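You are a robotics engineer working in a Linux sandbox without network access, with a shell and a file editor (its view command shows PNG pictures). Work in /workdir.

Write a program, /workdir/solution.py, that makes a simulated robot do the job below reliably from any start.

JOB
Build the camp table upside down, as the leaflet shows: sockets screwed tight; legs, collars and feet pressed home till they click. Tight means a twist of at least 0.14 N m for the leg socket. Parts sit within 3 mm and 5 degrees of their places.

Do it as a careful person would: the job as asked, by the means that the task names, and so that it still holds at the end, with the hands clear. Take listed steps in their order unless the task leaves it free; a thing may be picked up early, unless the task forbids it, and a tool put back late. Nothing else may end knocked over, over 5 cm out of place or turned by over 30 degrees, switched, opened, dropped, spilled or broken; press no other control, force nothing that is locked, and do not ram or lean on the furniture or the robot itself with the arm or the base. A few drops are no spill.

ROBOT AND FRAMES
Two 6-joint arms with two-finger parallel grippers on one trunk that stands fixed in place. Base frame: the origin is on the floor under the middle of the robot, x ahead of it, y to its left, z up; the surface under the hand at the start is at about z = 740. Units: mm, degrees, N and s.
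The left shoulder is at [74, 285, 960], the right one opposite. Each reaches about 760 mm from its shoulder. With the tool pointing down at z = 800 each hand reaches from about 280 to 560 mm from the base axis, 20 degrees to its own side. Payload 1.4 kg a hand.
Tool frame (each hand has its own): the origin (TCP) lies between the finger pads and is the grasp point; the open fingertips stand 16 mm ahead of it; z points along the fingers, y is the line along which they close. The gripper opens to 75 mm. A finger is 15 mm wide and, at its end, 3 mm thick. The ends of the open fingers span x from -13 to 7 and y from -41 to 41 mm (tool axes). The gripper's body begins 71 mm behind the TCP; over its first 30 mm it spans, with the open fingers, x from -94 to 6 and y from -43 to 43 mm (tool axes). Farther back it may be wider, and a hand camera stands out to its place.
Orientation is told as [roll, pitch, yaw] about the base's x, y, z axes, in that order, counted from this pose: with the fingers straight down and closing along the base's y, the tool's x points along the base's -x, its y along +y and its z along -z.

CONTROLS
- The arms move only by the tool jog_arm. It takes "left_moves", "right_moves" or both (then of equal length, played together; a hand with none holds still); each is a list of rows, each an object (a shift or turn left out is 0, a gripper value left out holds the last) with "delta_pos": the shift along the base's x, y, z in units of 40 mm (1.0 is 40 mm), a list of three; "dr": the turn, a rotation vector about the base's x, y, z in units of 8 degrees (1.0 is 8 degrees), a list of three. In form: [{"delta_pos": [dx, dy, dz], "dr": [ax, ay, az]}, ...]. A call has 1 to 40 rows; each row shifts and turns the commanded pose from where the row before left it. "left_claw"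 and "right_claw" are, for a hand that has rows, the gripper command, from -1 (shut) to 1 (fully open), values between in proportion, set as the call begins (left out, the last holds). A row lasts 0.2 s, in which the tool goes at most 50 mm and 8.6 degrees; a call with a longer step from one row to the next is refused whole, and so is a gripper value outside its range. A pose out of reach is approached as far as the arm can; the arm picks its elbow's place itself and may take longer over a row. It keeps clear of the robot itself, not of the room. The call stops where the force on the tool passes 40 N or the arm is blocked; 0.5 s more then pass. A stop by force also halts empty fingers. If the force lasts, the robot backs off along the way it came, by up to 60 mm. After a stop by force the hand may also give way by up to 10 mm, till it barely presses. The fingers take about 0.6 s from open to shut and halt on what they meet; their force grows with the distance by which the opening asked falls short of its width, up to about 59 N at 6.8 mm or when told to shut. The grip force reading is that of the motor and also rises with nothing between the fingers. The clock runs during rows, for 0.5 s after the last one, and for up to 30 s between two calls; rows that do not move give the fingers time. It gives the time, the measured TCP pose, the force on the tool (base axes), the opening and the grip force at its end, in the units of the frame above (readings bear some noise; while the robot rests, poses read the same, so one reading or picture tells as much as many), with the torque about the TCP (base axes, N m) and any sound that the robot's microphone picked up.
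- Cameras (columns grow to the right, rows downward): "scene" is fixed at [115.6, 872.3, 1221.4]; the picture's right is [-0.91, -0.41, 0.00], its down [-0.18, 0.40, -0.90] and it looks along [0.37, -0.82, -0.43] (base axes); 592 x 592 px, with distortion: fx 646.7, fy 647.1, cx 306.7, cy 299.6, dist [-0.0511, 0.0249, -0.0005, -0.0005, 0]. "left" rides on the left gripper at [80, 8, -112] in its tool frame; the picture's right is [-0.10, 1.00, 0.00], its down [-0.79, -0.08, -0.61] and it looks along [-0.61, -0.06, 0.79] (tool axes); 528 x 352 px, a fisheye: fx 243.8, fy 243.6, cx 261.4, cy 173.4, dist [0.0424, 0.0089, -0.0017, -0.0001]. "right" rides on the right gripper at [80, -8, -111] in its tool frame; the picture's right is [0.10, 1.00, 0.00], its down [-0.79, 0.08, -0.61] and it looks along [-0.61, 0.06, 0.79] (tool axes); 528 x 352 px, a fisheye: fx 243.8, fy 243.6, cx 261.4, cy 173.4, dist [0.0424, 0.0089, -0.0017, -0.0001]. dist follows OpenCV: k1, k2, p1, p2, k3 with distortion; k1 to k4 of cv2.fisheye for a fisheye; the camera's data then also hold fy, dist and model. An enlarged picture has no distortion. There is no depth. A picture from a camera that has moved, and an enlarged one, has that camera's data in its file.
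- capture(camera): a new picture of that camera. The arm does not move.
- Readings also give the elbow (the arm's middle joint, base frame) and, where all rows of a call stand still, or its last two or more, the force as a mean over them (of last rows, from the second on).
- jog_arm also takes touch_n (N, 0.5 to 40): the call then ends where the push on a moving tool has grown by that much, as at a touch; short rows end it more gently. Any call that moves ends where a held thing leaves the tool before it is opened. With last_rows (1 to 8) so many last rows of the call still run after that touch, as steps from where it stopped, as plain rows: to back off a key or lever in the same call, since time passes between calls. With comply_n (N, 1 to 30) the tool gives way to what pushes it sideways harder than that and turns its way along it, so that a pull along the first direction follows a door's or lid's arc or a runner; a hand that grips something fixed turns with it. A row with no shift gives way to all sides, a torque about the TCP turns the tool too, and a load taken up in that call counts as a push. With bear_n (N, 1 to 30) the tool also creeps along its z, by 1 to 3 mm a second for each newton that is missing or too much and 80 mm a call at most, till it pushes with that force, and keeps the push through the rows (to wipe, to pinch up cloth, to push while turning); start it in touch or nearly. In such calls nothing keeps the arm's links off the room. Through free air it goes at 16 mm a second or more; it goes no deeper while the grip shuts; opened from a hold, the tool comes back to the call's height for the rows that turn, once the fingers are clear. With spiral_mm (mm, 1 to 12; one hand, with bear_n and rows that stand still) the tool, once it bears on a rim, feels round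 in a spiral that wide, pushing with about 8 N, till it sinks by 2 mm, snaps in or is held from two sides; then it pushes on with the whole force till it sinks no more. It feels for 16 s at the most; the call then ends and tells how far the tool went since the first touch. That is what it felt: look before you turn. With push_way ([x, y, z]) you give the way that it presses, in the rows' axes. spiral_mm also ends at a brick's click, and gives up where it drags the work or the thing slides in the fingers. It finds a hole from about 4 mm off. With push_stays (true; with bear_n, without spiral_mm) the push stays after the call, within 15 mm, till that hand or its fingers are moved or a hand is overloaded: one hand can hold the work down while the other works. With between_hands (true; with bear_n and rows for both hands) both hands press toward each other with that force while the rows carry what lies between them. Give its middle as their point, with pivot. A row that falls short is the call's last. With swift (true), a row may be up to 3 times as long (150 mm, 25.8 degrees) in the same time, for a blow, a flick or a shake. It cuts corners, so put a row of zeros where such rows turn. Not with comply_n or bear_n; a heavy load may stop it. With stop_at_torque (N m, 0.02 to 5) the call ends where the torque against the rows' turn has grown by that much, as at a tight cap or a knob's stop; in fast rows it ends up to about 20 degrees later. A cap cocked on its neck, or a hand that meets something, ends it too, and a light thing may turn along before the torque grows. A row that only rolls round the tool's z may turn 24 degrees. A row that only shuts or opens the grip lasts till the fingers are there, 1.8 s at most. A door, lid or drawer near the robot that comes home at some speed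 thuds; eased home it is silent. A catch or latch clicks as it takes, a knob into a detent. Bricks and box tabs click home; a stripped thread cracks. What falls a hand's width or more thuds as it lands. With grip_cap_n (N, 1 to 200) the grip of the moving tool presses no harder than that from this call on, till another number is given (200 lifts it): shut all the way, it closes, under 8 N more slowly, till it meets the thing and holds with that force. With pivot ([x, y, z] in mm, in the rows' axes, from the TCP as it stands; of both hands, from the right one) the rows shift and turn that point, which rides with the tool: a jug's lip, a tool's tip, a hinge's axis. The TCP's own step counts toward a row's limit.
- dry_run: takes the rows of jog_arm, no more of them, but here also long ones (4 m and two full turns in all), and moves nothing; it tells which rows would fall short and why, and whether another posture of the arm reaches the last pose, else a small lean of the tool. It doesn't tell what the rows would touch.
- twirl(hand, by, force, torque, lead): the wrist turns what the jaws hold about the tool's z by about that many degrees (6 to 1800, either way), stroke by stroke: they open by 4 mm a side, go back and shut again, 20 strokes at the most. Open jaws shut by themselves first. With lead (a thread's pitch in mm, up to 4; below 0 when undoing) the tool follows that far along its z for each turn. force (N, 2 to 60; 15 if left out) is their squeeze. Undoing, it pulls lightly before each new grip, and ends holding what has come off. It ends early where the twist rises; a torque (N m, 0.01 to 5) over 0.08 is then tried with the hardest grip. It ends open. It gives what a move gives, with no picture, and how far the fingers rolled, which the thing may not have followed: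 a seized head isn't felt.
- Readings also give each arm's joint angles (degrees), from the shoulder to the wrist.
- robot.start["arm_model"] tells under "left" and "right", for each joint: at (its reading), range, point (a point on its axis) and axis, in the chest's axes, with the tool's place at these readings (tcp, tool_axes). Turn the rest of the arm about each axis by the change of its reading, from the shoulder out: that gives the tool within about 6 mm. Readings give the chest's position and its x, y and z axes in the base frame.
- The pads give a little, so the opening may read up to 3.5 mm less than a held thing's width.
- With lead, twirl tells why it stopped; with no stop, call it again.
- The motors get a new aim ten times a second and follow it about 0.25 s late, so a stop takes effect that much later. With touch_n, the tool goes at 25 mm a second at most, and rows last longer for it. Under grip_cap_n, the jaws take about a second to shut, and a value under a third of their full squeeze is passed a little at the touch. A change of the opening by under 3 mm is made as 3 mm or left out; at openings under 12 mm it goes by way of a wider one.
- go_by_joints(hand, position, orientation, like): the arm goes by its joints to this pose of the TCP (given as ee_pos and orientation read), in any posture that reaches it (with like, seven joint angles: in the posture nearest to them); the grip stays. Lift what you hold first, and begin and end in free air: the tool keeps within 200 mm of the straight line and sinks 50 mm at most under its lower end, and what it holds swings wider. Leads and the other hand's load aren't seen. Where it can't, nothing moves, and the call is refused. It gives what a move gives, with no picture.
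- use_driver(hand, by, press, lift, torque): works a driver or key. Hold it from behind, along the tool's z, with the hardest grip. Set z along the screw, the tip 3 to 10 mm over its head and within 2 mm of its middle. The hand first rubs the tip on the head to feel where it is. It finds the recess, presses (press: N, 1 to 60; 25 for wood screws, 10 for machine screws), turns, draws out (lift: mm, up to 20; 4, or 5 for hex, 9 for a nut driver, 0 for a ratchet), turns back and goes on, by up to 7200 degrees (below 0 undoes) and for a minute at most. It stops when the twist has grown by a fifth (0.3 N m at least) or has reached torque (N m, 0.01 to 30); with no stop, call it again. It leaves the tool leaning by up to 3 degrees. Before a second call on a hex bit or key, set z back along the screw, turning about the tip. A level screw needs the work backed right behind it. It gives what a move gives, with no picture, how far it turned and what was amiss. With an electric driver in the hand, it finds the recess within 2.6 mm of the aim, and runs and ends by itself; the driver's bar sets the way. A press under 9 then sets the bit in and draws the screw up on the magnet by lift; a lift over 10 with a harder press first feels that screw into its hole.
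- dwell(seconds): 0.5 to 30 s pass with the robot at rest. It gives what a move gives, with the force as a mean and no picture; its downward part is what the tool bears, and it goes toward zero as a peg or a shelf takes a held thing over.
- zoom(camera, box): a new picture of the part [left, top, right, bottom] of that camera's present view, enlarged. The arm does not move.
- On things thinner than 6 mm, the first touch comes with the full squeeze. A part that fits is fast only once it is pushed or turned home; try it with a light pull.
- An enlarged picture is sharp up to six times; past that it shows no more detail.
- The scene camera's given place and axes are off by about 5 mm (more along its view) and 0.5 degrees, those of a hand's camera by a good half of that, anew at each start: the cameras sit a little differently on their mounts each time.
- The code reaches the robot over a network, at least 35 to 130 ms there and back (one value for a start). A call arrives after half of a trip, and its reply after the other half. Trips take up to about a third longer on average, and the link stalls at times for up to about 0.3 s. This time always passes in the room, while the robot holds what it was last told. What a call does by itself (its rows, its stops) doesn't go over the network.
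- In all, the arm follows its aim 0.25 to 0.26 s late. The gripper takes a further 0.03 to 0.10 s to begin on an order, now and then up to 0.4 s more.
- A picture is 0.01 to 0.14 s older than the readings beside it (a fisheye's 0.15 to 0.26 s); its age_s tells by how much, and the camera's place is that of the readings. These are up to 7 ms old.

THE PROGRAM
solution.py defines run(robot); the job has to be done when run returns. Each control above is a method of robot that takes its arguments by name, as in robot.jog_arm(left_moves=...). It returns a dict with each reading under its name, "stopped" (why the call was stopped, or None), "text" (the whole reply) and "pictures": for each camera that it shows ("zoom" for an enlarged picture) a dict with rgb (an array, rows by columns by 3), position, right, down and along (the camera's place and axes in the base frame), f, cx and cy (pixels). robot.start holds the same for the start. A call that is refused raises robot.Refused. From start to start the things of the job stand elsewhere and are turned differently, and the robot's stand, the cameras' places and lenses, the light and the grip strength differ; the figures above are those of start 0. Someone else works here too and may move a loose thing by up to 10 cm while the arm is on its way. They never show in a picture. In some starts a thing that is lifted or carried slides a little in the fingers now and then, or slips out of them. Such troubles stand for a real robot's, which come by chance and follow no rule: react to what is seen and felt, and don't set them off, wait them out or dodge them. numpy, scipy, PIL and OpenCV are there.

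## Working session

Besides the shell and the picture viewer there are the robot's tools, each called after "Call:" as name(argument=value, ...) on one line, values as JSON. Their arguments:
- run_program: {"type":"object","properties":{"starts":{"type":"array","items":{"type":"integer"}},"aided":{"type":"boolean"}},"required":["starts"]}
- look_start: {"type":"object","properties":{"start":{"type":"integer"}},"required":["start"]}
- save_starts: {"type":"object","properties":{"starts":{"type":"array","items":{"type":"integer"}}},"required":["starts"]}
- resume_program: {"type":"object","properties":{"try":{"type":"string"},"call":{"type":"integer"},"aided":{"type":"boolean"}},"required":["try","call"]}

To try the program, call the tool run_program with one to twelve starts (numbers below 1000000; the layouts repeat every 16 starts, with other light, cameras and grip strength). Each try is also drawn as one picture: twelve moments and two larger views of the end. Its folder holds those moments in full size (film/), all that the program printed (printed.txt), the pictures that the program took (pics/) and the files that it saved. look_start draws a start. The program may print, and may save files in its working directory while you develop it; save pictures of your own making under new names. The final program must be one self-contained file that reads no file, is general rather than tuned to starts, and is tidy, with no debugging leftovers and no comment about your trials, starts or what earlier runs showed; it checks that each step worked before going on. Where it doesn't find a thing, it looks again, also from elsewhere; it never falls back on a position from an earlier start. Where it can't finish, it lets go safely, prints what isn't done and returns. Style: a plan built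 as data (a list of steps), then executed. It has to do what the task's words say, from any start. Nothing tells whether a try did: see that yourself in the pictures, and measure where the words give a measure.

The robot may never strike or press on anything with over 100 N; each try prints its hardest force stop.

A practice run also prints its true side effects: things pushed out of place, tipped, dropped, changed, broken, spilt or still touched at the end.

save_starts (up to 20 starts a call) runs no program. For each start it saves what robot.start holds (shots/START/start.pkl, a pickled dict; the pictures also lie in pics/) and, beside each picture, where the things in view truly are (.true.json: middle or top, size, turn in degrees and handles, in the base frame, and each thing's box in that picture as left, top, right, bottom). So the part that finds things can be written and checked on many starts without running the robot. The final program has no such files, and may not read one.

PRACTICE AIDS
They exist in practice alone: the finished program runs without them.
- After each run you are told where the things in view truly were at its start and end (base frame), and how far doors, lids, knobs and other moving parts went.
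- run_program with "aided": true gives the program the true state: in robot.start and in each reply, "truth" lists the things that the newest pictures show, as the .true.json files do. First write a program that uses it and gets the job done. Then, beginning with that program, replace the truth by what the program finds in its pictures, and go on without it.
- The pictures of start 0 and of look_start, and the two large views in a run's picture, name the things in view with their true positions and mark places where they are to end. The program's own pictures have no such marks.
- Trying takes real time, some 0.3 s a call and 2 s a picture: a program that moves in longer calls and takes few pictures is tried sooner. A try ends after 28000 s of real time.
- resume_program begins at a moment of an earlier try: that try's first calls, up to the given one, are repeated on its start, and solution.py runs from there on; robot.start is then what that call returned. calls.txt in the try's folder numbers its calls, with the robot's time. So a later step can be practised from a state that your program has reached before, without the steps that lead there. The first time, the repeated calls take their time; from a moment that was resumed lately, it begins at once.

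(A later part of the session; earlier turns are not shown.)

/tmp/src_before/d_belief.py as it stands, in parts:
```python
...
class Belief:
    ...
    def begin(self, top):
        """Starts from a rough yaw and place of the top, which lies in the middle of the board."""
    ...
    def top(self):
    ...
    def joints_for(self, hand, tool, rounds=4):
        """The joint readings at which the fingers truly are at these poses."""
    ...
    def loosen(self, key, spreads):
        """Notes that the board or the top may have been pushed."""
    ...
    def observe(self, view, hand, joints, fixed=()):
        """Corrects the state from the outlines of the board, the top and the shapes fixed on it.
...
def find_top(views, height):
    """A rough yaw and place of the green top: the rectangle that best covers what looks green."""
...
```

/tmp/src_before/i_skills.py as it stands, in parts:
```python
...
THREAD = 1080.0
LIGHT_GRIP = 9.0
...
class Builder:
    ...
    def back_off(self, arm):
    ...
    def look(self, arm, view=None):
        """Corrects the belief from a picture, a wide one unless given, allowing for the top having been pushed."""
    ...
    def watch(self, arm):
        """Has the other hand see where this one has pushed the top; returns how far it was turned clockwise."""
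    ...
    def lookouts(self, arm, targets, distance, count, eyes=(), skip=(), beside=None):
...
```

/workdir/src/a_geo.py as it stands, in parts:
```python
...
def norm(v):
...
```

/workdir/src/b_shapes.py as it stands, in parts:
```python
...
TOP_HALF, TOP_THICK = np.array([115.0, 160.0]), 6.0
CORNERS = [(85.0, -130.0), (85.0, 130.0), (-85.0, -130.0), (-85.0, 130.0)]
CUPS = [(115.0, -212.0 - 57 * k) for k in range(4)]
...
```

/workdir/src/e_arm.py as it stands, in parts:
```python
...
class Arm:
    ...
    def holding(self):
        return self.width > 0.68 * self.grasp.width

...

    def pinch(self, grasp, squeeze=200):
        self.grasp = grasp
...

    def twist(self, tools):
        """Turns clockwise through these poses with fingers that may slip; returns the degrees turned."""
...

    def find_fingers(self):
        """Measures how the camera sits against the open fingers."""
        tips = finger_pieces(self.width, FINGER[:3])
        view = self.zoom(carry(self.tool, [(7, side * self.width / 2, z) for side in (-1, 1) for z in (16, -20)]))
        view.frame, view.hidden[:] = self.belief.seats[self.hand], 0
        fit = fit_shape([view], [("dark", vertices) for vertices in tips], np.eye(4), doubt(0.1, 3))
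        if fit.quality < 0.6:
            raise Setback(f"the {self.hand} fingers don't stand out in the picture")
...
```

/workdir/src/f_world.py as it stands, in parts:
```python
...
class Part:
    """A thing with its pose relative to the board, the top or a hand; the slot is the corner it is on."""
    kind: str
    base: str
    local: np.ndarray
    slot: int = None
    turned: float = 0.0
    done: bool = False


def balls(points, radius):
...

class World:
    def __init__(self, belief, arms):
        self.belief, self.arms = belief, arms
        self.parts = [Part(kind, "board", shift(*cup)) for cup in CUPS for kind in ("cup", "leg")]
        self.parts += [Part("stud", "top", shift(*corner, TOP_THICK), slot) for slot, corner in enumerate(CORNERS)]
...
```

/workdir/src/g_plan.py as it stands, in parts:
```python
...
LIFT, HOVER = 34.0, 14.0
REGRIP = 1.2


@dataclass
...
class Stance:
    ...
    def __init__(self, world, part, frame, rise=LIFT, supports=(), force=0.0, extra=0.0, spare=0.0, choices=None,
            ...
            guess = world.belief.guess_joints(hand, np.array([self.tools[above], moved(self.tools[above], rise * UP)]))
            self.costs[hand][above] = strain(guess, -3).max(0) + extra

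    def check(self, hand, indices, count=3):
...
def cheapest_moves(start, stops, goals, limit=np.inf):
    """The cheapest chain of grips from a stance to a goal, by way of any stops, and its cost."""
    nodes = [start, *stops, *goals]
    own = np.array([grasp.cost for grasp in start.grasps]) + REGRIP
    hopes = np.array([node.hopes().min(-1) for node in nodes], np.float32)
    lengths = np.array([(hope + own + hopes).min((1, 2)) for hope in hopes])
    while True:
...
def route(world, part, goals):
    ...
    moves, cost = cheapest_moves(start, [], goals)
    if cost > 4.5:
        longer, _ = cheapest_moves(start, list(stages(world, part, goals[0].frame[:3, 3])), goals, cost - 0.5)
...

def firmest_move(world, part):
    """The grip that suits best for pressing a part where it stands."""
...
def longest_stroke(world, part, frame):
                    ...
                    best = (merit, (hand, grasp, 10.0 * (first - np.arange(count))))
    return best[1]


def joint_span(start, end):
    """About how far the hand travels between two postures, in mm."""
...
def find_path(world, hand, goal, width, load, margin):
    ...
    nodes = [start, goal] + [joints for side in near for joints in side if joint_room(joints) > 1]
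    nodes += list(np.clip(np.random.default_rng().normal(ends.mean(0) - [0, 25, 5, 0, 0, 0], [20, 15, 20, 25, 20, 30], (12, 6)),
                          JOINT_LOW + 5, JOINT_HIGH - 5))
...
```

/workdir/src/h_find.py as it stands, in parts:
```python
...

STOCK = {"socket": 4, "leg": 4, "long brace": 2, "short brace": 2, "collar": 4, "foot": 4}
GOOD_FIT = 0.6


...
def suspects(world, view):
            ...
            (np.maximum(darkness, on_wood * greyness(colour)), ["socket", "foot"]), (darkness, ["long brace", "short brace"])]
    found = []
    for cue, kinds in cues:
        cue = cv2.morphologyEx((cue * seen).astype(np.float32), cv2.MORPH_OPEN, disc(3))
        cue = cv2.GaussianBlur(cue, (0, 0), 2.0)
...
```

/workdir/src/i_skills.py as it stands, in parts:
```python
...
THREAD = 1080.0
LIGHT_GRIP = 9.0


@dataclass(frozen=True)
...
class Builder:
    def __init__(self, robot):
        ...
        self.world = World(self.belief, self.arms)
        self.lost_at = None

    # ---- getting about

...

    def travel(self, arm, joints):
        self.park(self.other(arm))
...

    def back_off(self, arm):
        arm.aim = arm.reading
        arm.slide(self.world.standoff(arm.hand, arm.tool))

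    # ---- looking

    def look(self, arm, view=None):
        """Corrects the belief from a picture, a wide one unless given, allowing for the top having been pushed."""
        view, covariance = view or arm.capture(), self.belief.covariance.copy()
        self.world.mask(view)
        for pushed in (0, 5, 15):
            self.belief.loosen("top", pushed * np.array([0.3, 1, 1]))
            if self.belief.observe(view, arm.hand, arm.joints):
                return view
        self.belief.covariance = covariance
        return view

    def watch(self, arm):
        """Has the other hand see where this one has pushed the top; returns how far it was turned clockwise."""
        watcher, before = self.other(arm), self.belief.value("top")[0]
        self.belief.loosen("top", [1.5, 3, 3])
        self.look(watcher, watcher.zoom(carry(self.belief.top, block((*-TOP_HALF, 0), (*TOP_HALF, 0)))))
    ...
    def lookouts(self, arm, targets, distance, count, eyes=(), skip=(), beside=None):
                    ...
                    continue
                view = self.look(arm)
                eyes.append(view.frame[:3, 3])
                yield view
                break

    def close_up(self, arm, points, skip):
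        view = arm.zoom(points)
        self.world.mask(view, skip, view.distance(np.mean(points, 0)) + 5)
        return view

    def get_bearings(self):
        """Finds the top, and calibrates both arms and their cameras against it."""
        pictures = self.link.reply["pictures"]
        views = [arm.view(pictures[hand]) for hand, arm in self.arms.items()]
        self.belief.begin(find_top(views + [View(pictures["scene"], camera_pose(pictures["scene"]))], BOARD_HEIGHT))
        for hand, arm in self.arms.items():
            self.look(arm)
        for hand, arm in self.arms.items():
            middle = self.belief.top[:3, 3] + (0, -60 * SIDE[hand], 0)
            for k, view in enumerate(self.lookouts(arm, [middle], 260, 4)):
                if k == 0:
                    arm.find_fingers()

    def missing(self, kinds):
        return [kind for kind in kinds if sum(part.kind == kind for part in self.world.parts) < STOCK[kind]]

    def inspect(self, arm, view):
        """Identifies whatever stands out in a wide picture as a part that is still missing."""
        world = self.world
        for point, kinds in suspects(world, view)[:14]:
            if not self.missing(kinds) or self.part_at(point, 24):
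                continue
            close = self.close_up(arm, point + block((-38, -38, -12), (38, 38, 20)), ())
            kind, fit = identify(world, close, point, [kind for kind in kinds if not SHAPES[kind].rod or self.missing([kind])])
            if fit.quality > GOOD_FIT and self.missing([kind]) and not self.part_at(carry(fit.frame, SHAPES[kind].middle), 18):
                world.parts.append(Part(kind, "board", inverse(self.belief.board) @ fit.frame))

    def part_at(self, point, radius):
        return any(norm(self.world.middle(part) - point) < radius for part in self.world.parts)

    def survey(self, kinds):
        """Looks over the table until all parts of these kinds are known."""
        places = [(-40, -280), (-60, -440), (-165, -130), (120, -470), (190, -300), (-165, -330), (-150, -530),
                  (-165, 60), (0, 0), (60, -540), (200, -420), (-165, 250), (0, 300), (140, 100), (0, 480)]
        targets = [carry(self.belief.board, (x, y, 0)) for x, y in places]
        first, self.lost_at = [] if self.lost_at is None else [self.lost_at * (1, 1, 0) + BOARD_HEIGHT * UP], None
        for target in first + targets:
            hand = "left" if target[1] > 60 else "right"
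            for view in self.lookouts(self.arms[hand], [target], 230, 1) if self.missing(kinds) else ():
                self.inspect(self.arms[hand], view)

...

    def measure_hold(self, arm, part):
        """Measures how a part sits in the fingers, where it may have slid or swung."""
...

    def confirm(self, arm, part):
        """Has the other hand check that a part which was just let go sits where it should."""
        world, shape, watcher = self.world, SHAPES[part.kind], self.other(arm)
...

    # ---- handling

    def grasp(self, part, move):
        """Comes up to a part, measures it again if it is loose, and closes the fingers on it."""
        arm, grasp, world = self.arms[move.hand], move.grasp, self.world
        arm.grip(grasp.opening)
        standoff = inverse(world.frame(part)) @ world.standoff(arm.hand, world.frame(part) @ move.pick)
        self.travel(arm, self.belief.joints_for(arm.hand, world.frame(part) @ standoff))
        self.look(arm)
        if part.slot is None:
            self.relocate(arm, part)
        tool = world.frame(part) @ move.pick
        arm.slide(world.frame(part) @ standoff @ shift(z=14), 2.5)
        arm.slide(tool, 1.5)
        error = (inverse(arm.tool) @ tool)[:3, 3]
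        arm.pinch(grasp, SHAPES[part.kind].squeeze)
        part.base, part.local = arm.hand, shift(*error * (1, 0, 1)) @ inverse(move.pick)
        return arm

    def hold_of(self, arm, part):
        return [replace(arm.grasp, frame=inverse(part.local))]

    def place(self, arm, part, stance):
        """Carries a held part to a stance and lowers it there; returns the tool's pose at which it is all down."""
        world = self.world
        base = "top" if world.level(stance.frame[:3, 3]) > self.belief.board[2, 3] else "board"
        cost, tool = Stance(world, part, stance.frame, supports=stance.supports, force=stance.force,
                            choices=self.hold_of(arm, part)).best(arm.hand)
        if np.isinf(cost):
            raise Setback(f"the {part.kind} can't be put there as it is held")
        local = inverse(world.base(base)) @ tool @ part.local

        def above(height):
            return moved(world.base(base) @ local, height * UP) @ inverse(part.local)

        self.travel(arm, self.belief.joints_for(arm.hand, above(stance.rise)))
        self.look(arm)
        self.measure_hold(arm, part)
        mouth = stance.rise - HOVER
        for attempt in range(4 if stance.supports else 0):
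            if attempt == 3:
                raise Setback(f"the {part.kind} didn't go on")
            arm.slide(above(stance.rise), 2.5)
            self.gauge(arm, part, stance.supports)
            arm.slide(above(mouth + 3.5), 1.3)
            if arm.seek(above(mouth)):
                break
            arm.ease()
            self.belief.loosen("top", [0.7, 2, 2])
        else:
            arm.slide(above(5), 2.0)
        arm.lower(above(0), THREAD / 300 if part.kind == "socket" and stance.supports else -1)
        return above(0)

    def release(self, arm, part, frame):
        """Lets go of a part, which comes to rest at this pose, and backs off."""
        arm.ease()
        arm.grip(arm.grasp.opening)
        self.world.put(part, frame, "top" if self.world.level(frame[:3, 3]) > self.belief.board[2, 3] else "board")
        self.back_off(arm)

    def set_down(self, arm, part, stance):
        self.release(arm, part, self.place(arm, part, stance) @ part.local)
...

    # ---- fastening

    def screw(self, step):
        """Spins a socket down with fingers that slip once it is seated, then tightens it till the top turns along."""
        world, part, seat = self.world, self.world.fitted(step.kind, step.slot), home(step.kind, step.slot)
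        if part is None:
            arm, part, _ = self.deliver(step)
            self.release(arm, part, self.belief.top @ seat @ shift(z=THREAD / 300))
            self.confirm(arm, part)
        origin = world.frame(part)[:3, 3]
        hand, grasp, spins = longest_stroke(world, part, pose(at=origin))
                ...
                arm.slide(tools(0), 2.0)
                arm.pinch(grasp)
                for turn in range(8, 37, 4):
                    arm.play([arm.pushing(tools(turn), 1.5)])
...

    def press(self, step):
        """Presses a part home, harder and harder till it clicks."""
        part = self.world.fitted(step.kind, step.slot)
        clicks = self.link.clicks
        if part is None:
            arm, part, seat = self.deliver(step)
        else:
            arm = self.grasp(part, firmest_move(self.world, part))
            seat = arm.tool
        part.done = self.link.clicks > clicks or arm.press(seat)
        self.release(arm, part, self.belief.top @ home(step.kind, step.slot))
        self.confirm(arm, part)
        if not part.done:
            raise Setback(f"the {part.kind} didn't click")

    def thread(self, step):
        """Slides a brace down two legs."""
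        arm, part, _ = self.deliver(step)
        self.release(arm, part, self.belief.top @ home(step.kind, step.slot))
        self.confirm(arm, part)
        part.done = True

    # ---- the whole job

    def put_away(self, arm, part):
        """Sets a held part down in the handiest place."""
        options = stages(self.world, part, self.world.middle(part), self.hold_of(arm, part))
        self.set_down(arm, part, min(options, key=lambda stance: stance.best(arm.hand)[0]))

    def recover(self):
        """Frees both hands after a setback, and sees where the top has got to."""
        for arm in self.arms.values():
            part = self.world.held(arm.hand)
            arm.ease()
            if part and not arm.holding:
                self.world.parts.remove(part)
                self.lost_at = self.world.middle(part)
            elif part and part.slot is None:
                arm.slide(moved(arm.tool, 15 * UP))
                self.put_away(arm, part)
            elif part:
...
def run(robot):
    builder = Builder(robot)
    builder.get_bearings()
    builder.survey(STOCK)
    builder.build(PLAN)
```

View /tmp/w.png

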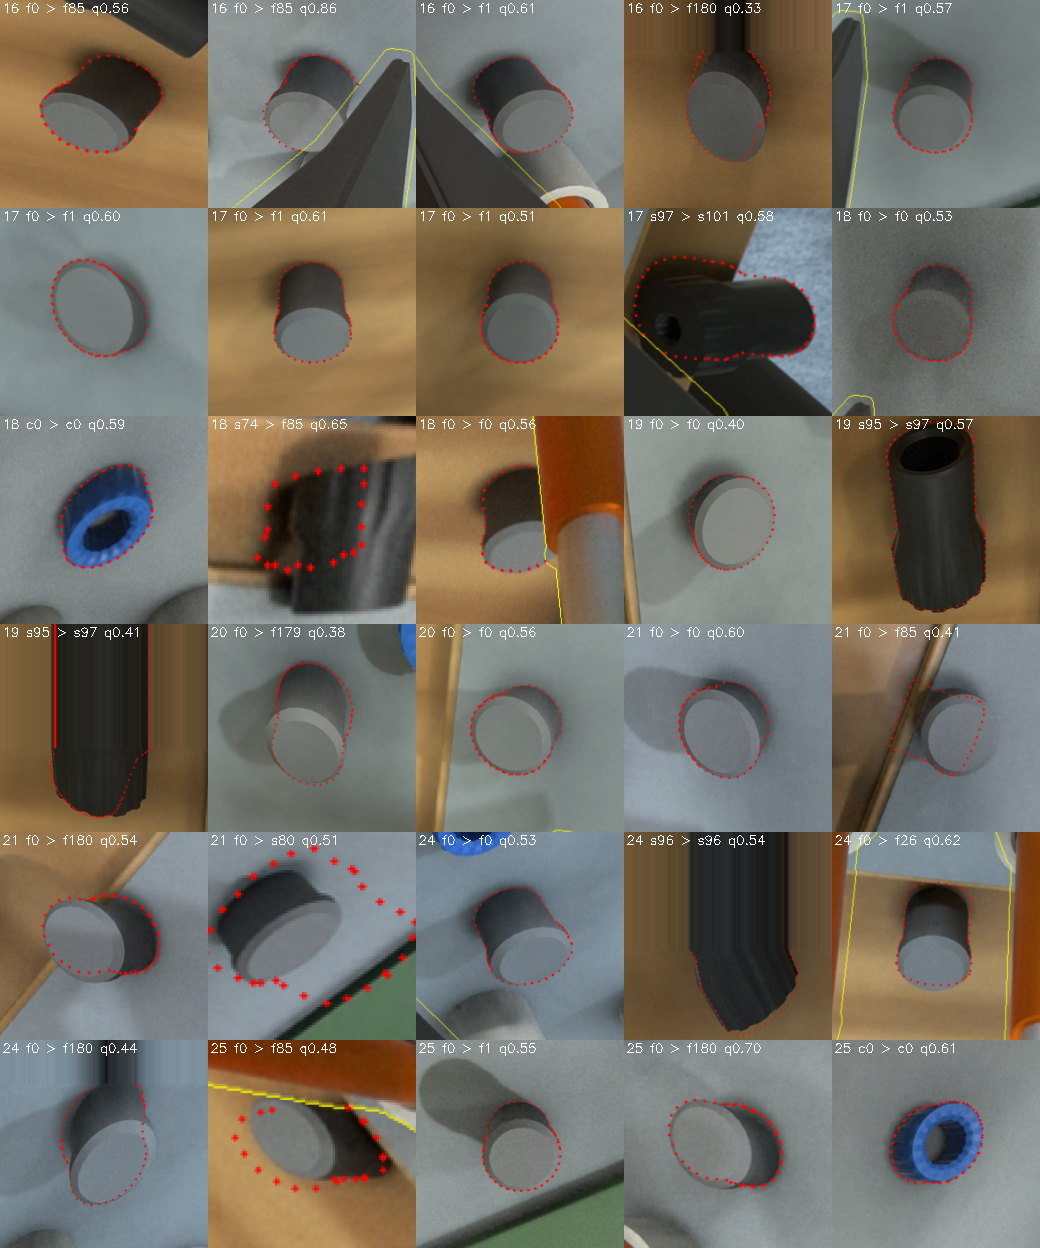

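```bash
cd /workdir; cat > /tmp/e4.py <<'E'
exec(open('/workdir/dev/sub.py').read())
sub('e_arm.py','return self.width > 0.68 * self.grasp.width','return 0.68 * self.grasp.width < self.width < self.grasp.width + 3')
subfn('e_arm.py','    def pinch(','    def twist(','''    def pinch(self, squeeze=200):
        self.grip(0, squeeze)
        if not self.holding:
            raise Setback(f"the {self.hand} fingers didn't close on the part as they should")

''')
sub('f_world.py','''    """A thing with its pose relative to the board, the top or a hand; the slot is the corner it is on."""''',
'''    """A thing with its pose relative to the board, the top or a hand; the slot is the corner it is on.

    While it is held, its refuge is the base, pose and slot that it may fall back to.
    """''')
sub('f_world.py','''    done: bool = False
''','''    done: bool = False
    refuge: tuple = None
''')
sub('f_world.py','''        self.belief, self.arms = belief, arms
''','''        self.belief, self.arms, self.whim = belief, arms, 0.0
''')
sub('f_world.py','''class World:
''','''class World:
    """The known things. Whim is how much chance the planner adds to its costs, to try another way after a setback."""

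''')
sub('g_plan.py','''            self.costs[hand][above] = strain(guess, -3).max(0) + extra
''','''            self.costs[hand][above] = strain(guess, -3).max(0) + extra
''')
sub('g_plan.py','''    own = np.array([grasp.cost for grasp in start.grasps]) + REGRIP
''','''    own = np.array([grasp.cost for grasp in start.grasps]) + REGRIP
    own = own + start.world.whim * (CHANCE.random((2, len(own))) + CHANCE.random((2, 1)))
''')
sub('g_plan.py','REGRIP = 1.2\n','REGRIP = 1.2\nCHANCE = np.random.default_rng(0)\n')
sub('g_plan.py','np.random.default_rng().normal','CHANCE.normal')
sub('g_plan.py','''    return best[1]


def joint_span''','''    if not best[0]:
        raise Setback("there is no room to turn the socket")
    return best[1]


def joint_span''')
sub('g_plan.py','''def firmest_move(''','''def havens(world, part, choices=None):
    """Stances in which a part is out of the way; a leg waits best in a socket."""
    sockets = [other for other in world.parts if other.kind == "socket" and other.done and not world.fitted("leg", other.slot)]
    if part.kind == "leg" and sockets:
        return [Stance(world, part, world.belief.top @ home("leg", socket.slot), supports=[socket]) for socket in sockets]
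    return [stance for stance in stages(world, part, world.middle(part), choices)
            if norm(stance.frame[:3, 3] - world.middle(part)) > 80]


def rough_move(world, part):
    """A move that gets a part out of a tight place, if there is one."""
    choices = rough_grasps(part.kind)
    moves, _ = cheapest_moves(Stance(world, part, world.frame(part), choices=choices), [], havens(world, part, choices))
    return moves[0] if moves else None


def blocker(world, part):
    """One of the fewest loose things that keep a part from being taken, if it can be moved itself."""
    near = sorted((other for kind in STOCK for other in world.loose(kind) if other is not part),
                  key=lambda other: norm((world.middle(other) - world.middle(part))[:2]))[:4]
    for group in (group for count in (1, 2, 3) for group in itertools.combinations(near, count)):
        start = Stance(world.without(group), part, world.frame(part))
        if any(start.best(hand)[0] < 2.5 + len(group) for hand in HANDS):
            for other in group:
                if route(world, other, havens(world, other)):
                    return other
    return None


def firmest_move(''')
sub('g_plan.py','''    nodes = [start, *stops, *goals]
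''','''    if not goals:
        return [], np.inf
    nodes = [start, *stops, *goals]
''')
sub('g_plan.py','''    if cost > 4.5:''','''    if goals and cost > 4.5:''')
sub('h_find.py','''STOCK = {"socket": 4, "leg": 4, "long brace": 2, "short brace": 2, "collar": 4, "foot": 4}
GOOD_FIT = 0.6
''','''SURE_FIT, FAIR_FIT = 0.75, 0.55
SURVEY = [(-40, -280), (-60, -440), (-165, -130), (120, -470), (190, -300), (-165, -330), (-150, -530), (-165, 60),
          (0, 0), (60, -540), (200, -420), (-165, 250), (0, 300), (140, 100), (0, 480), (220, 330), (-160, 480)]
''')
sub('b_shapes.py','''CORNERS = ''','''STOCK = {"socket": 4, "leg": 4, "long brace": 2, "short brace": 2, "collar": 4, "foot": 4}
CORNERS = ''')
open('/workdir/src/h_find.py','a').write('''

def refit(world, view, part):
    """Fits a known part anew: a loose one may lie a little aside, a fitted one may sit too high."""
    shape, before = SHAPES[part.kind], world.frame(part)
    if part.slot is not None:
        seat = world.belief.top @ home(part.kind, part.slot)
        play = world.mouth(world.fitted(*supports_of(part.kind, part.slot)[0]))[2] - seat[2, 3]
        fits = [fit_shape([view], shape.pieces, moved(seat, rise * UP), doubt([0.3, 2 if shape.rod else 0.3, 0.3], [0.8, 0.8, 3], seat[:3, :3]))
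                for rise in np.arange(1, play, 8)]
        return max(fits, key=lambda fit: fit.quality)
    if shape.long:
        return fit_shape([view], shape.pieces, before, doubt([0.7, 0.7, 2], [2.5, 2.5, 0.7]), shape.middle)
    middle = world.middle(part)
    turns = (-12, -6, 0, 6, 12) if before[2, 2] < 0.99 else (0,)
    guesses = [(part.kind, pose(at=middle) @ spin(UP, turn) @ moved(before, -middle)) for turn in turns]
    return refine(world, view, part.kind, search(view, guesses, 10)[0][2])
''')
f='i_skills.py'
sub(f,'''        self.lost_at = None

''','''        self.last_seen = None

''')
subfn(f,'    def back_off(','    # ---- looking','''    def back_off(self, arm):
        arm.aim, arm.grasp = arm.reading, None
        arm.slide(self.world.standoff(arm.hand, arm.tool))

''')
subfn(f,'    def look(','    def watch(','''    def look(self, arm, view=None):
        """Corrects the belief from a picture, a wide one unless given, allowing for the top having been pushed."""
        view, belief = view or arm.capture(), self.belief
        state, covariance = belief.state.copy(), belief.covariance.copy()
        self.world.mask(view)
        for pushed in (0, 5, 15, 15):
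            belief.loosen("top", pushed * np.array([0.3, 1, 1]))
            if belief.observe(view, arm.hand, arm.joints):
                return view
            if pushed == 15 and (top := find_top([view], BOARD_HEIGHT)) is not None:
                belief.state[belief.slots["top"]] = top[:3]
        belief.state, belief.covariance = state, covariance
        return view

''')
subfn(f,'    def get_bearings(','    def measure_hold(','''    def get_bearings(self):
        """Finds the top, and calibrates both arms and their cameras against it."""
        scene = self.link.reply["pictures"]["scene"]
        views = [View(scene, camera_pose(scene))] + [arm.capture() for arm in self.arms.values()]
        for arm in self.arms.values():
            if find_top(views, BOARD_HEIGHT) is None:
                arm.follow([WATCHING[arm.hand]], 20)
                views.append(arm.capture())
        if (top := find_top(views, BOARD_HEIGHT)) is None:
            raise Setback("the table top can't be found")
        self.belief.begin(top)
        for arm in self.arms.values():
            self.look(arm)
        for hand, arm in self.arms.items():
            middle = self.belief.top[:3, 3] + (0, -60 * SIDE[hand], 0)
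            fits = [arm.find_fingers() for _ in self.lookouts(arm, [middle], 260, 4)]
            if not any(fit.quality > 0.45 for fit in fits):
                raise Setback(f"the {hand} fingers don't stand out in the pictures")
            self.belief.eyes[hand] = inverse(max(fits, key=lambda fit: fit.quality).frame) @ self.belief.seats[hand]

    def missing(self, kinds):
        return [kind for kind in kinds if sum(part.kind == kind for part in self.world.parts) < STOCK[kind]]

    def inspect(self, arm, view, focus=None):
        """Notes the missing parts that a wide picture shows; returns what may be one as (quality, place, eye).

        A fair fit is enough at the focus, which has been seen before.
        """
        world, doubts = self.world, []
        for point, kinds in suspects(world, view):
            if not self.missing(kinds) or world.room(balls(point, 0)) < 5 or len(doubts) > 8:
                continue
            close = view if SHAPES[kinds[0]].long else self.close_up(arm, point + block((-38, -38, -12), (38, 38, 20)), ())
            kind, fit = identify(world, close, point, kinds)
            middle, share = carry(fit.frame, SHAPES[kind].middle), shown(close, kind, fit.frame)
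            seen_before = focus is not None and norm((middle - focus)[:2]) < 25
            if not self.missing([kind]) or world.room(carry_balls(fit.frame, part_balls(kind))) < -3:
                continue
            if fit.quality > (FAIR_FIT if seen_before or kind == "collar" else SURE_FIT) and share > (0.5 if seen_before else 0.85):
                world.parts.append(Part(kind, "board", inverse(self.belief.board) @ fit.frame))
                world.put(world.parts[-1], fit.frame)
            else:
                doubts.append((fit.quality, middle, view.frame[:3, 3]))
        return doubts

    def survey(self, kinds):
        """Looks over the table, then again at whatever was in doubt, until all parts of these kinds are known."""
        def look_at(target, eyes=(), focus=None):
            found = []
            for arm in sorted(self.arms.values(), key=lambda arm: SIDE[arm.hand] * (target[1] - 60)):
                for view in self.lookouts(arm, [target], 220, 1, eyes) if self.missing(kinds) else ():
                    return self.inspect(arm, view, focus)
            return found

        places, doubts = [carry(self.belief.board, (x, y, 0)) for x, y in SURVEY], []
        if self.last_seen is not None:
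            near = np.r_[self.last_seen[:2], BOARD_HEIGHT]
            places, self.last_seen = sorted([near, *places], key=lambda place: norm(place - near)), None
        for first, last in ((0, 6), (6, None)):
            for place in places[first:last]:
                doubts += look_at(place)
            for quality, place, eye in sorted(doubts, key=lambda entry: -entry[0])[:6]:
                if quality > 0.45 and self.world.room(balls(place, 0)) > 5:
                    look_at(place, [eye], place)
            doubts = []

    def remeasure(self, arm, part):
        """Measures a part again from where the camera is; returns whether it was seen well."""
        world, shape = self.world, SHAPES[part.kind]
        around = carry(world.frame(part), shape.vertices[::12])
        around = np.vstack([around + step for step in block((-9, -9, -4), (9, 9, 4 if part.slot is None else 25))])
        view = self.close_up(arm, around, [part] + (part.slot is not None) * world.stack(part))
        fit = refit(world, view, part)
        seen = fit.quality > (0.4 if shape.long else 0.5) and shown(view, part.kind, fit.frame) > 0.25
        if seen:
            world.put(part, fit.frame)
        return seen

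    def confirm(self, arm, part):
        """Makes sure with a hand's camera, from several sides if need be, that a part is in its place; else forgets it."""
        world = self.world
        self.belief.loosen("top", [1, 2, 2])
        here = [self.look(arm)] * int(in_view(carry(inverse(arm.tool), [world.middle(part)]), arm.width)[0])
        views = self.lookouts(arm, [world.middle(part)], 220, 2, [view.frame[:3, 3] for view in here], world.stack(part))
        if not any(self.remeasure(arm, part) for _ in itertools.chain(here, views)):
            self.last_seen = world.middle(part) if self.last_seen is None else self.last_seen
            world.parts.remove(part)
            raise Setback(f"a {part.kind} isn't where it should be")

''')
subfn(f,'    def confirm(self, arm, part):\n        """Has the other','    def hold_of(','''    # ---- handling

    def grasp(self, part, move):
        """Comes up to a part, measures it again if it is loose, and closes the fingers on it."""
        arm, grasp, world = self.arms[move.hand], move.grasp, self.world
        arm.grip(grasp.opening)
        standoff = inverse(world.frame(part)) @ world.standoff(arm.hand, world.frame(part) @ move.pick)
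        for doubted in (False, True):
            self.travel(arm, self.belief.joints_for(arm.hand, world.frame(part) @ standoff))
            self.look(arm)
            if part.slot is not None or self.remeasure(arm, part) or doubted:
                break
            self.confirm(arm, part)
        arm.grasp, tool = grasp, world.frame(part) @ move.pick
        arm.slide(world.frame(part) @ standoff @ shift(z=14), 2.5)
        arm.slide(tool, 1.5)
        error = (inverse(arm.tool) @ tool)[:3, 3]
        part.refuge = (part.base, part.local, part.slot)
        part.base, part.local = arm.hand, shift(*error * (1, 0, 1)) @ inverse(move.pick)
        arm.pinch(SHAPES[part.kind].squeeze)
        return arm

''')
subfn(f,'    def place(','    # ---- fastening','''    def place(self, arm, part, stance):
        """Carries a held part to a stance and lowers it there; returns the tool's pose at which it is all down."""
        world, base = self.world, self.world.ground(stance.frame)
        cost, tool = Stance(world, part, stance.frame, supports=stance.supports, force=stance.force,
                            choices=self.hold_of(arm, part)).best(arm.hand)
        if np.isinf(cost):
            raise Setback(f"the {part.kind} can't be put there as it is held")
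        local = inverse(world.base(base)) @ tool @ part.local

        def above(height):
            return moved(world.base(base) @ local, height * UP) @ inverse(part.local)

        self.travel(arm, self.belief.joints_for(arm.hand, above(stance.rise)))
        part.refuge = (base, local, stance.supports[0].slot if stance.supports else None)
        self.look(arm)
        self.measure_hold(arm, part)
        mouth = stance.rise - HOVER
        for attempt in range(4 if stance.supports else 0):
            if attempt == 3:
                raise Setback(f"the {part.kind} didn't go on")
            arm.slide(above(stance.rise), 2.5)
            self.gauge(arm, part, stance.supports)
            arm.slide(above(mouth + 3.5), 1.3)
            if arm.seek(above(mouth)):
                part.slot = stance.supports[0].slot
                break
            arm.ease()
            self.belief.loosen("top", [0.7, 2, 2])
        else:
            arm.slide(above(5), 2.0)
        arm.lower(above(0), THREAD / 300 if part.kind == "socket" and stance.supports else -1)
        return above(0)

    def release(self, arm, part, frame):
        """Lets go of a part, which comes to rest at this pose, and backs off."""
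        arm.ease()
        arm.grip(arm.grasp.opening)
        self.world.put(part, frame)
        self.back_off(arm)

    def carry_out(self, part, move):
        """Picks a part up and lowers it onto the move's target; returns the arm and the tool's pose there."""
        arm = self.grasp(part, move)
        arm.slide(moved(arm.tool, LIFT * UP))
        return arm, self.place(arm, part, move.target)

    def shift_aside(self, part, move):
        arm, seat = self.carry_out(part, move)
        self.release(arm, part, seat @ part.local)

    def make_room(self, parts):
        """Gets one of some parts that can't be taken out into the open, or else moves what is in its way."""
        for part in parts:
            if move := rough_move(self.world, part):
                return self.shift_aside(part, move)
        for part in parts:
            if other := blocker(self.world, part):
                return self.shift_aside(other, route(self.world, other, havens(self.world, other))[0])
        raise Setback(f"no {parts[0].kind} can be reached")

    def goals(self, part, step):
        frame = self.belief.top @ home(step.kind, step.slot)
        supports = [self.world.fitted(*support) for support in supports_of(step.kind, step.slot)]
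        return [Stance(self.world, part, moved(frame, short * UP), supports=supports, force=16 * (step.action == "press"),
                       extra=short / 25) for short in ((0, 20, 40) if step.action == "thread" else (0,))]

    def deliver(self, step):
        """Starts a part on its seat, regripping and making room as needed; ends holding it there."""
        world, target = self.world, (self.belief.top @ home(step.kind, step.slot))[:3, 3]
        order = {part: norm(world.middle(part) - target) + 200 * world.whim * CHANCE.random() for part in world.parts}
        for _ in range(10):
            if not world.loose(step.kind):
                self.survey([step.kind])
            parts = sorted(world.loose(step.kind), key=lambda part: order.get(part, 0))
            if not parts:
                raise Setback(f"no {step.kind} can be found")
            routes = ((part, route(world, part, self.goals(part, step))) for part in parts)
            part, moves = next(((part, moves) for part, moves in routes if moves), (None, []))
            if len(moves) == 1:
                return part, *self.carry_out(part, moves[0])
            if moves:
                order[part] = -1
                self.shift_aside(part, moves[0])
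            else:
                self.make_room(parts)
        raise Setback(f"no grip takes the {step.kind} to its place")

    def left_on(self, step):
        """The part that an earlier attempt has left on its seat, if any."""
        part = self.world.fitted(step.kind, step.slot)
        if part:
            self.confirm(self.nearer_arm(self.world.middle(part)), part)
        return part

''')
sub(f,'''    def travel(''','''    def nearer_arm(self, point):
        return self.arms["left" if point[1] > 60 else "right"]

    def travel(''')
sub(f,'''            found = []
            for arm in sorted(self.arms.values(), key=lambda arm: SIDE[arm.hand] * (target[1] - 60)):
''','''            for arm in (self.nearer_arm(target), self.other(self.nearer_arm(target))):
''')
sub(f,'''                    return self.inspect(arm, view, focus)
            return found
''','''                    return self.inspect(arm, view, focus)
            return []
''')
sub(f,'''        world, part, seat = self.world, self.world.fitted(step.kind, step.slot), home(step.kind, step.slot)
        if part is None:
            arm, part, _ = self.deliver(step)
            self.release(arm, part, self.belief.top @ seat @ shift(z=THREAD / 300))
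            self.confirm(arm, part)
''','''        world, part, seat = self.world, self.left_on(step), home(step.kind, step.slot)
        if part is None:
            part, arm, _ = self.deliver(step)
            self.release(arm, part, self.belief.top @ seat @ shift(z=THREAD / 300))
            self.confirm(self.other(arm), part)
        part.local = seat @ shift(z=max(0.0, THREAD - part.turned) / 300)
''')
sub(f,'''        self.look(arm)
        while not part.done:
            if part.turned > 2.5 * THREAD:
                raise Setback("the socket doesn't get tight")
            arm.slide(tools(0), 2.0)
            arm.pinch(grasp, LIGHT_GRIP)
''','''        self.look(arm)
        arm.grasp, squeeze, most = grasp, LIGHT_GRIP, part.turned + 2 * THREAD
        while not part.done:
            if part.turned > most:
                raise Setback("the socket doesn't get tight")
            arm.slide(tools(0), 2.0)
            arm.pinch(squeeze)
''')
sub(f,'''                arm.pinch(grasp)
''','''                arm.pinch()
''')
sub(f,'''                arm.grip(grasp.opening)
        self.back_off(arm)
''','''                arm.grip(grasp.opening)
                squeeze = min(squeeze + 2, 2 * LIGHT_GRIP)
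        self.back_off(arm)
''')
subfn(f,'    def press(self, step):','PLAN = ','''    def press(self, step):
        """Presses a part home, harder and harder till it clicks."""
        part = self.left_on(step)
        if part is None:
            part, arm, seat = self.deliver(step)
        else:
            arm = self.grasp(part, firmest_move(self.world, part))
            seat = arm.tool
        part.done = self.link.clicks > self.clicks_counted or arm.press(seat)
        self.release(arm, part, self.belief.top @ home(step.kind, step.slot))
        if not part.done:
            raise Setback(f"the {part.kind} didn't click")

    def thread(self, step):
        """Slides a brace down two legs."""
        world, part, seat = self.world, self.left_on(step), home(step.kind, step.slot)

        def stuck():
            ends = carry(inverse(seat) @ part.local, np.outer([-1, 1], EX) * SHAPES[part.kind].rod)
            return ends[:, 2].max() > 4

        if part is None or stuck():
            if part is None:
                part, arm, _ = self.deliver(step)
            else:
                arm = self.grasp(part, firmest_move(world, part))
                arm.lower(self.belief.top @ seat @ inverse(part.local), -1)
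            self.release(arm, part, self.belief.top @ seat)
            self.confirm(self.other(arm), part)
            if stuck():
                raise Setback(f"the {part.kind} is stuck on the legs")
        part.local, part.done = seat, True

    # ---- the whole job

    def put_away(self, arm, part):
        """Sets a held part down in the handiest place, if need be just as it is held."""
        world, hold, frame = self.world, self.hold_of(arm, part), self.world.frame(part)
        options = list(stages(world, part, world.middle(part), hold))
        options += [Stance(world, part, world.rest(part.kind, moved(frame, spot - world.middle(part))), extra=3, choices=hold)
                    for spot in free_spots(world, part, [world.middle(part)] * 3)]
        stance = min(options, key=lambda stance: stance.best(arm.hand)[0] + world.whim * CHANCE.random())
        self.release(arm, part, self.place(arm, part, stance) @ part.local)

    def free_hand(self, arm):
        """Has a hand let go of what it holds, or see where that has got to if it has slipped out."""
        part = self.world.held(arm.hand)
        arm.ease()
        if part and not arm.holding:
            self.last_seen = self.world.middle(part)
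            part.base, part.local, part.slot = part.refuge
            self.release(arm, part, self.world.frame(part))
            self.confirm(arm, part)
        elif part and part.slot is None:
            arm.slide(moved(arm.tool, 15 * UP))
            self.put_away(arm, part)
        elif part:
            self.release(arm, part, self.world.frame(part))
        elif arm.grasp:
            arm.grip(arm.grasp.opening)
            self.back_off(arm)

    def recover(self):
        """Frees both hands after a setback, and looks for what has gone missing."""
        for arm in list(self.arms.values()) * 4:
            if arm.grasp:
                self.attempt(self.free_hand, arm)
        self.belief.loosen("top", [1.5, 3, 3])
        if self.last_seen is not None:
            self.attempt(self.survey, STOCK)

    def attempt(self, action, *arguments):
        try:
            action(*arguments)
        except Setback as setback:
            print(f"Setback: {setback}.")
            return False
        return True

    def perform(self, step):
        self.clicks_counted = self.link.clicks
        getattr(self, step.action)(step)

    def build(self, plan):
        """Works through the plan, kind by kind; a step that fails is put off and tried another way."""
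        for _, steps in itertools.groupby(plan, lambda step: step.kind):
            waiting = [(step, 0) for step in steps]
            while waiting:
                step, failures = waiting.pop(0)
                if failures == ATTEMPTS:
                    return
                self.world.whim = 0.4 * failures
                if not self.attempt(self.perform, step):
                    waiting.append((step, failures + 1))
                    self.recover()

    def finish(self, plan):
        """Takes the hands out of the way and tells what isn't done."""
        for arm in self.arms.values():
            if not self.world.held(arm.hand):
                self.attempt(self.park, arm)
        undone = [step for step in plan if not getattr(self.world.fitted(step.kind, step.slot), "done", False)]
        print("Not done: " + ", ".join(f"{step.kind} at corner {step.slot}" for step in undone) if undone else "The table is built.")


''')
sub(f,'''    builder.get_bearings()
    builder.survey(STOCK)
    builder.build(PLAN)
''','''    if builder.attempt(builder.get_bearings):
        builder.attempt(builder.survey, STOCK)
        builder.build(PLAN)
    builder.finish(PLAN)
''')
sub(f,'LIGHT_GRIP = 9.0\n','LIGHT_GRIP = 9.0\nATTEMPTS = 6\n')
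sub(f,'        self.last_seen = None\n\n','        self.last_seen, self.clicks_counted = None, 0\n\n')
subfn('e_arm.py','    def find_fingers(',None,'''    def find_fingers(self):
        """Fits the open fingers in their own camera's picture, starting from its nominal seat."""
        tips = [("dark", vertices) for vertices in finger_pieces(self.width, FINGER[:3])]
        view = self.zoom(carry(self.tool, [(7, side * self.width / 2, z) for side in (-1, 1) for z in (16, -20)]))
        view.frame, view.hidden[:] = self.belief.seats[self.hand], 0
        return fit_shape([view], tips, np.eye(4), doubt(0.1, 3))
''')
E
sleep 200; cat /tmp/bash_jobs.1000/246c552c60cb/stdout /tmp/bash_jobs.1000/246c552c60cb/stderr
```

```text
('collar', False, np.False_) 1 [0 0 0 0 0 0 1 0 0]
('collar', True, np.False_) 4 [0 0 1 0 0 0 0 1 2]
('collar', True, np.True_) 55 [ 0  0  1  5  4  5  8 17 15]
('foot', False, np.False_) 90 [66  7  7  2  3  2  1  2  0]
('foot', False, np.True_) 126 [77 13 11 12  4  3  2  4  0]
('foot', True, np.False_) 12 [ 0  0  0  0  0  0  0  2 10]
('foot', True, np.True_) 84 [ 0  0  0  0  1  4  5 20 54]
('socket', False, np.False_) 10 [7 0 1 0 1 0 0 1 0]
('socket', False, np.True_) 33 [32  0  0  0  1  0  0  0  0]
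('socket', True, np.False_) 8 [0 0 0 0 0 1 2 2 3]
('socket', True, np.True_) 109 [ 0  0  1  0  1  4 12 50 41]
39

real	12m33.838s
user	23m54.894s
sys	0m8.549s
```

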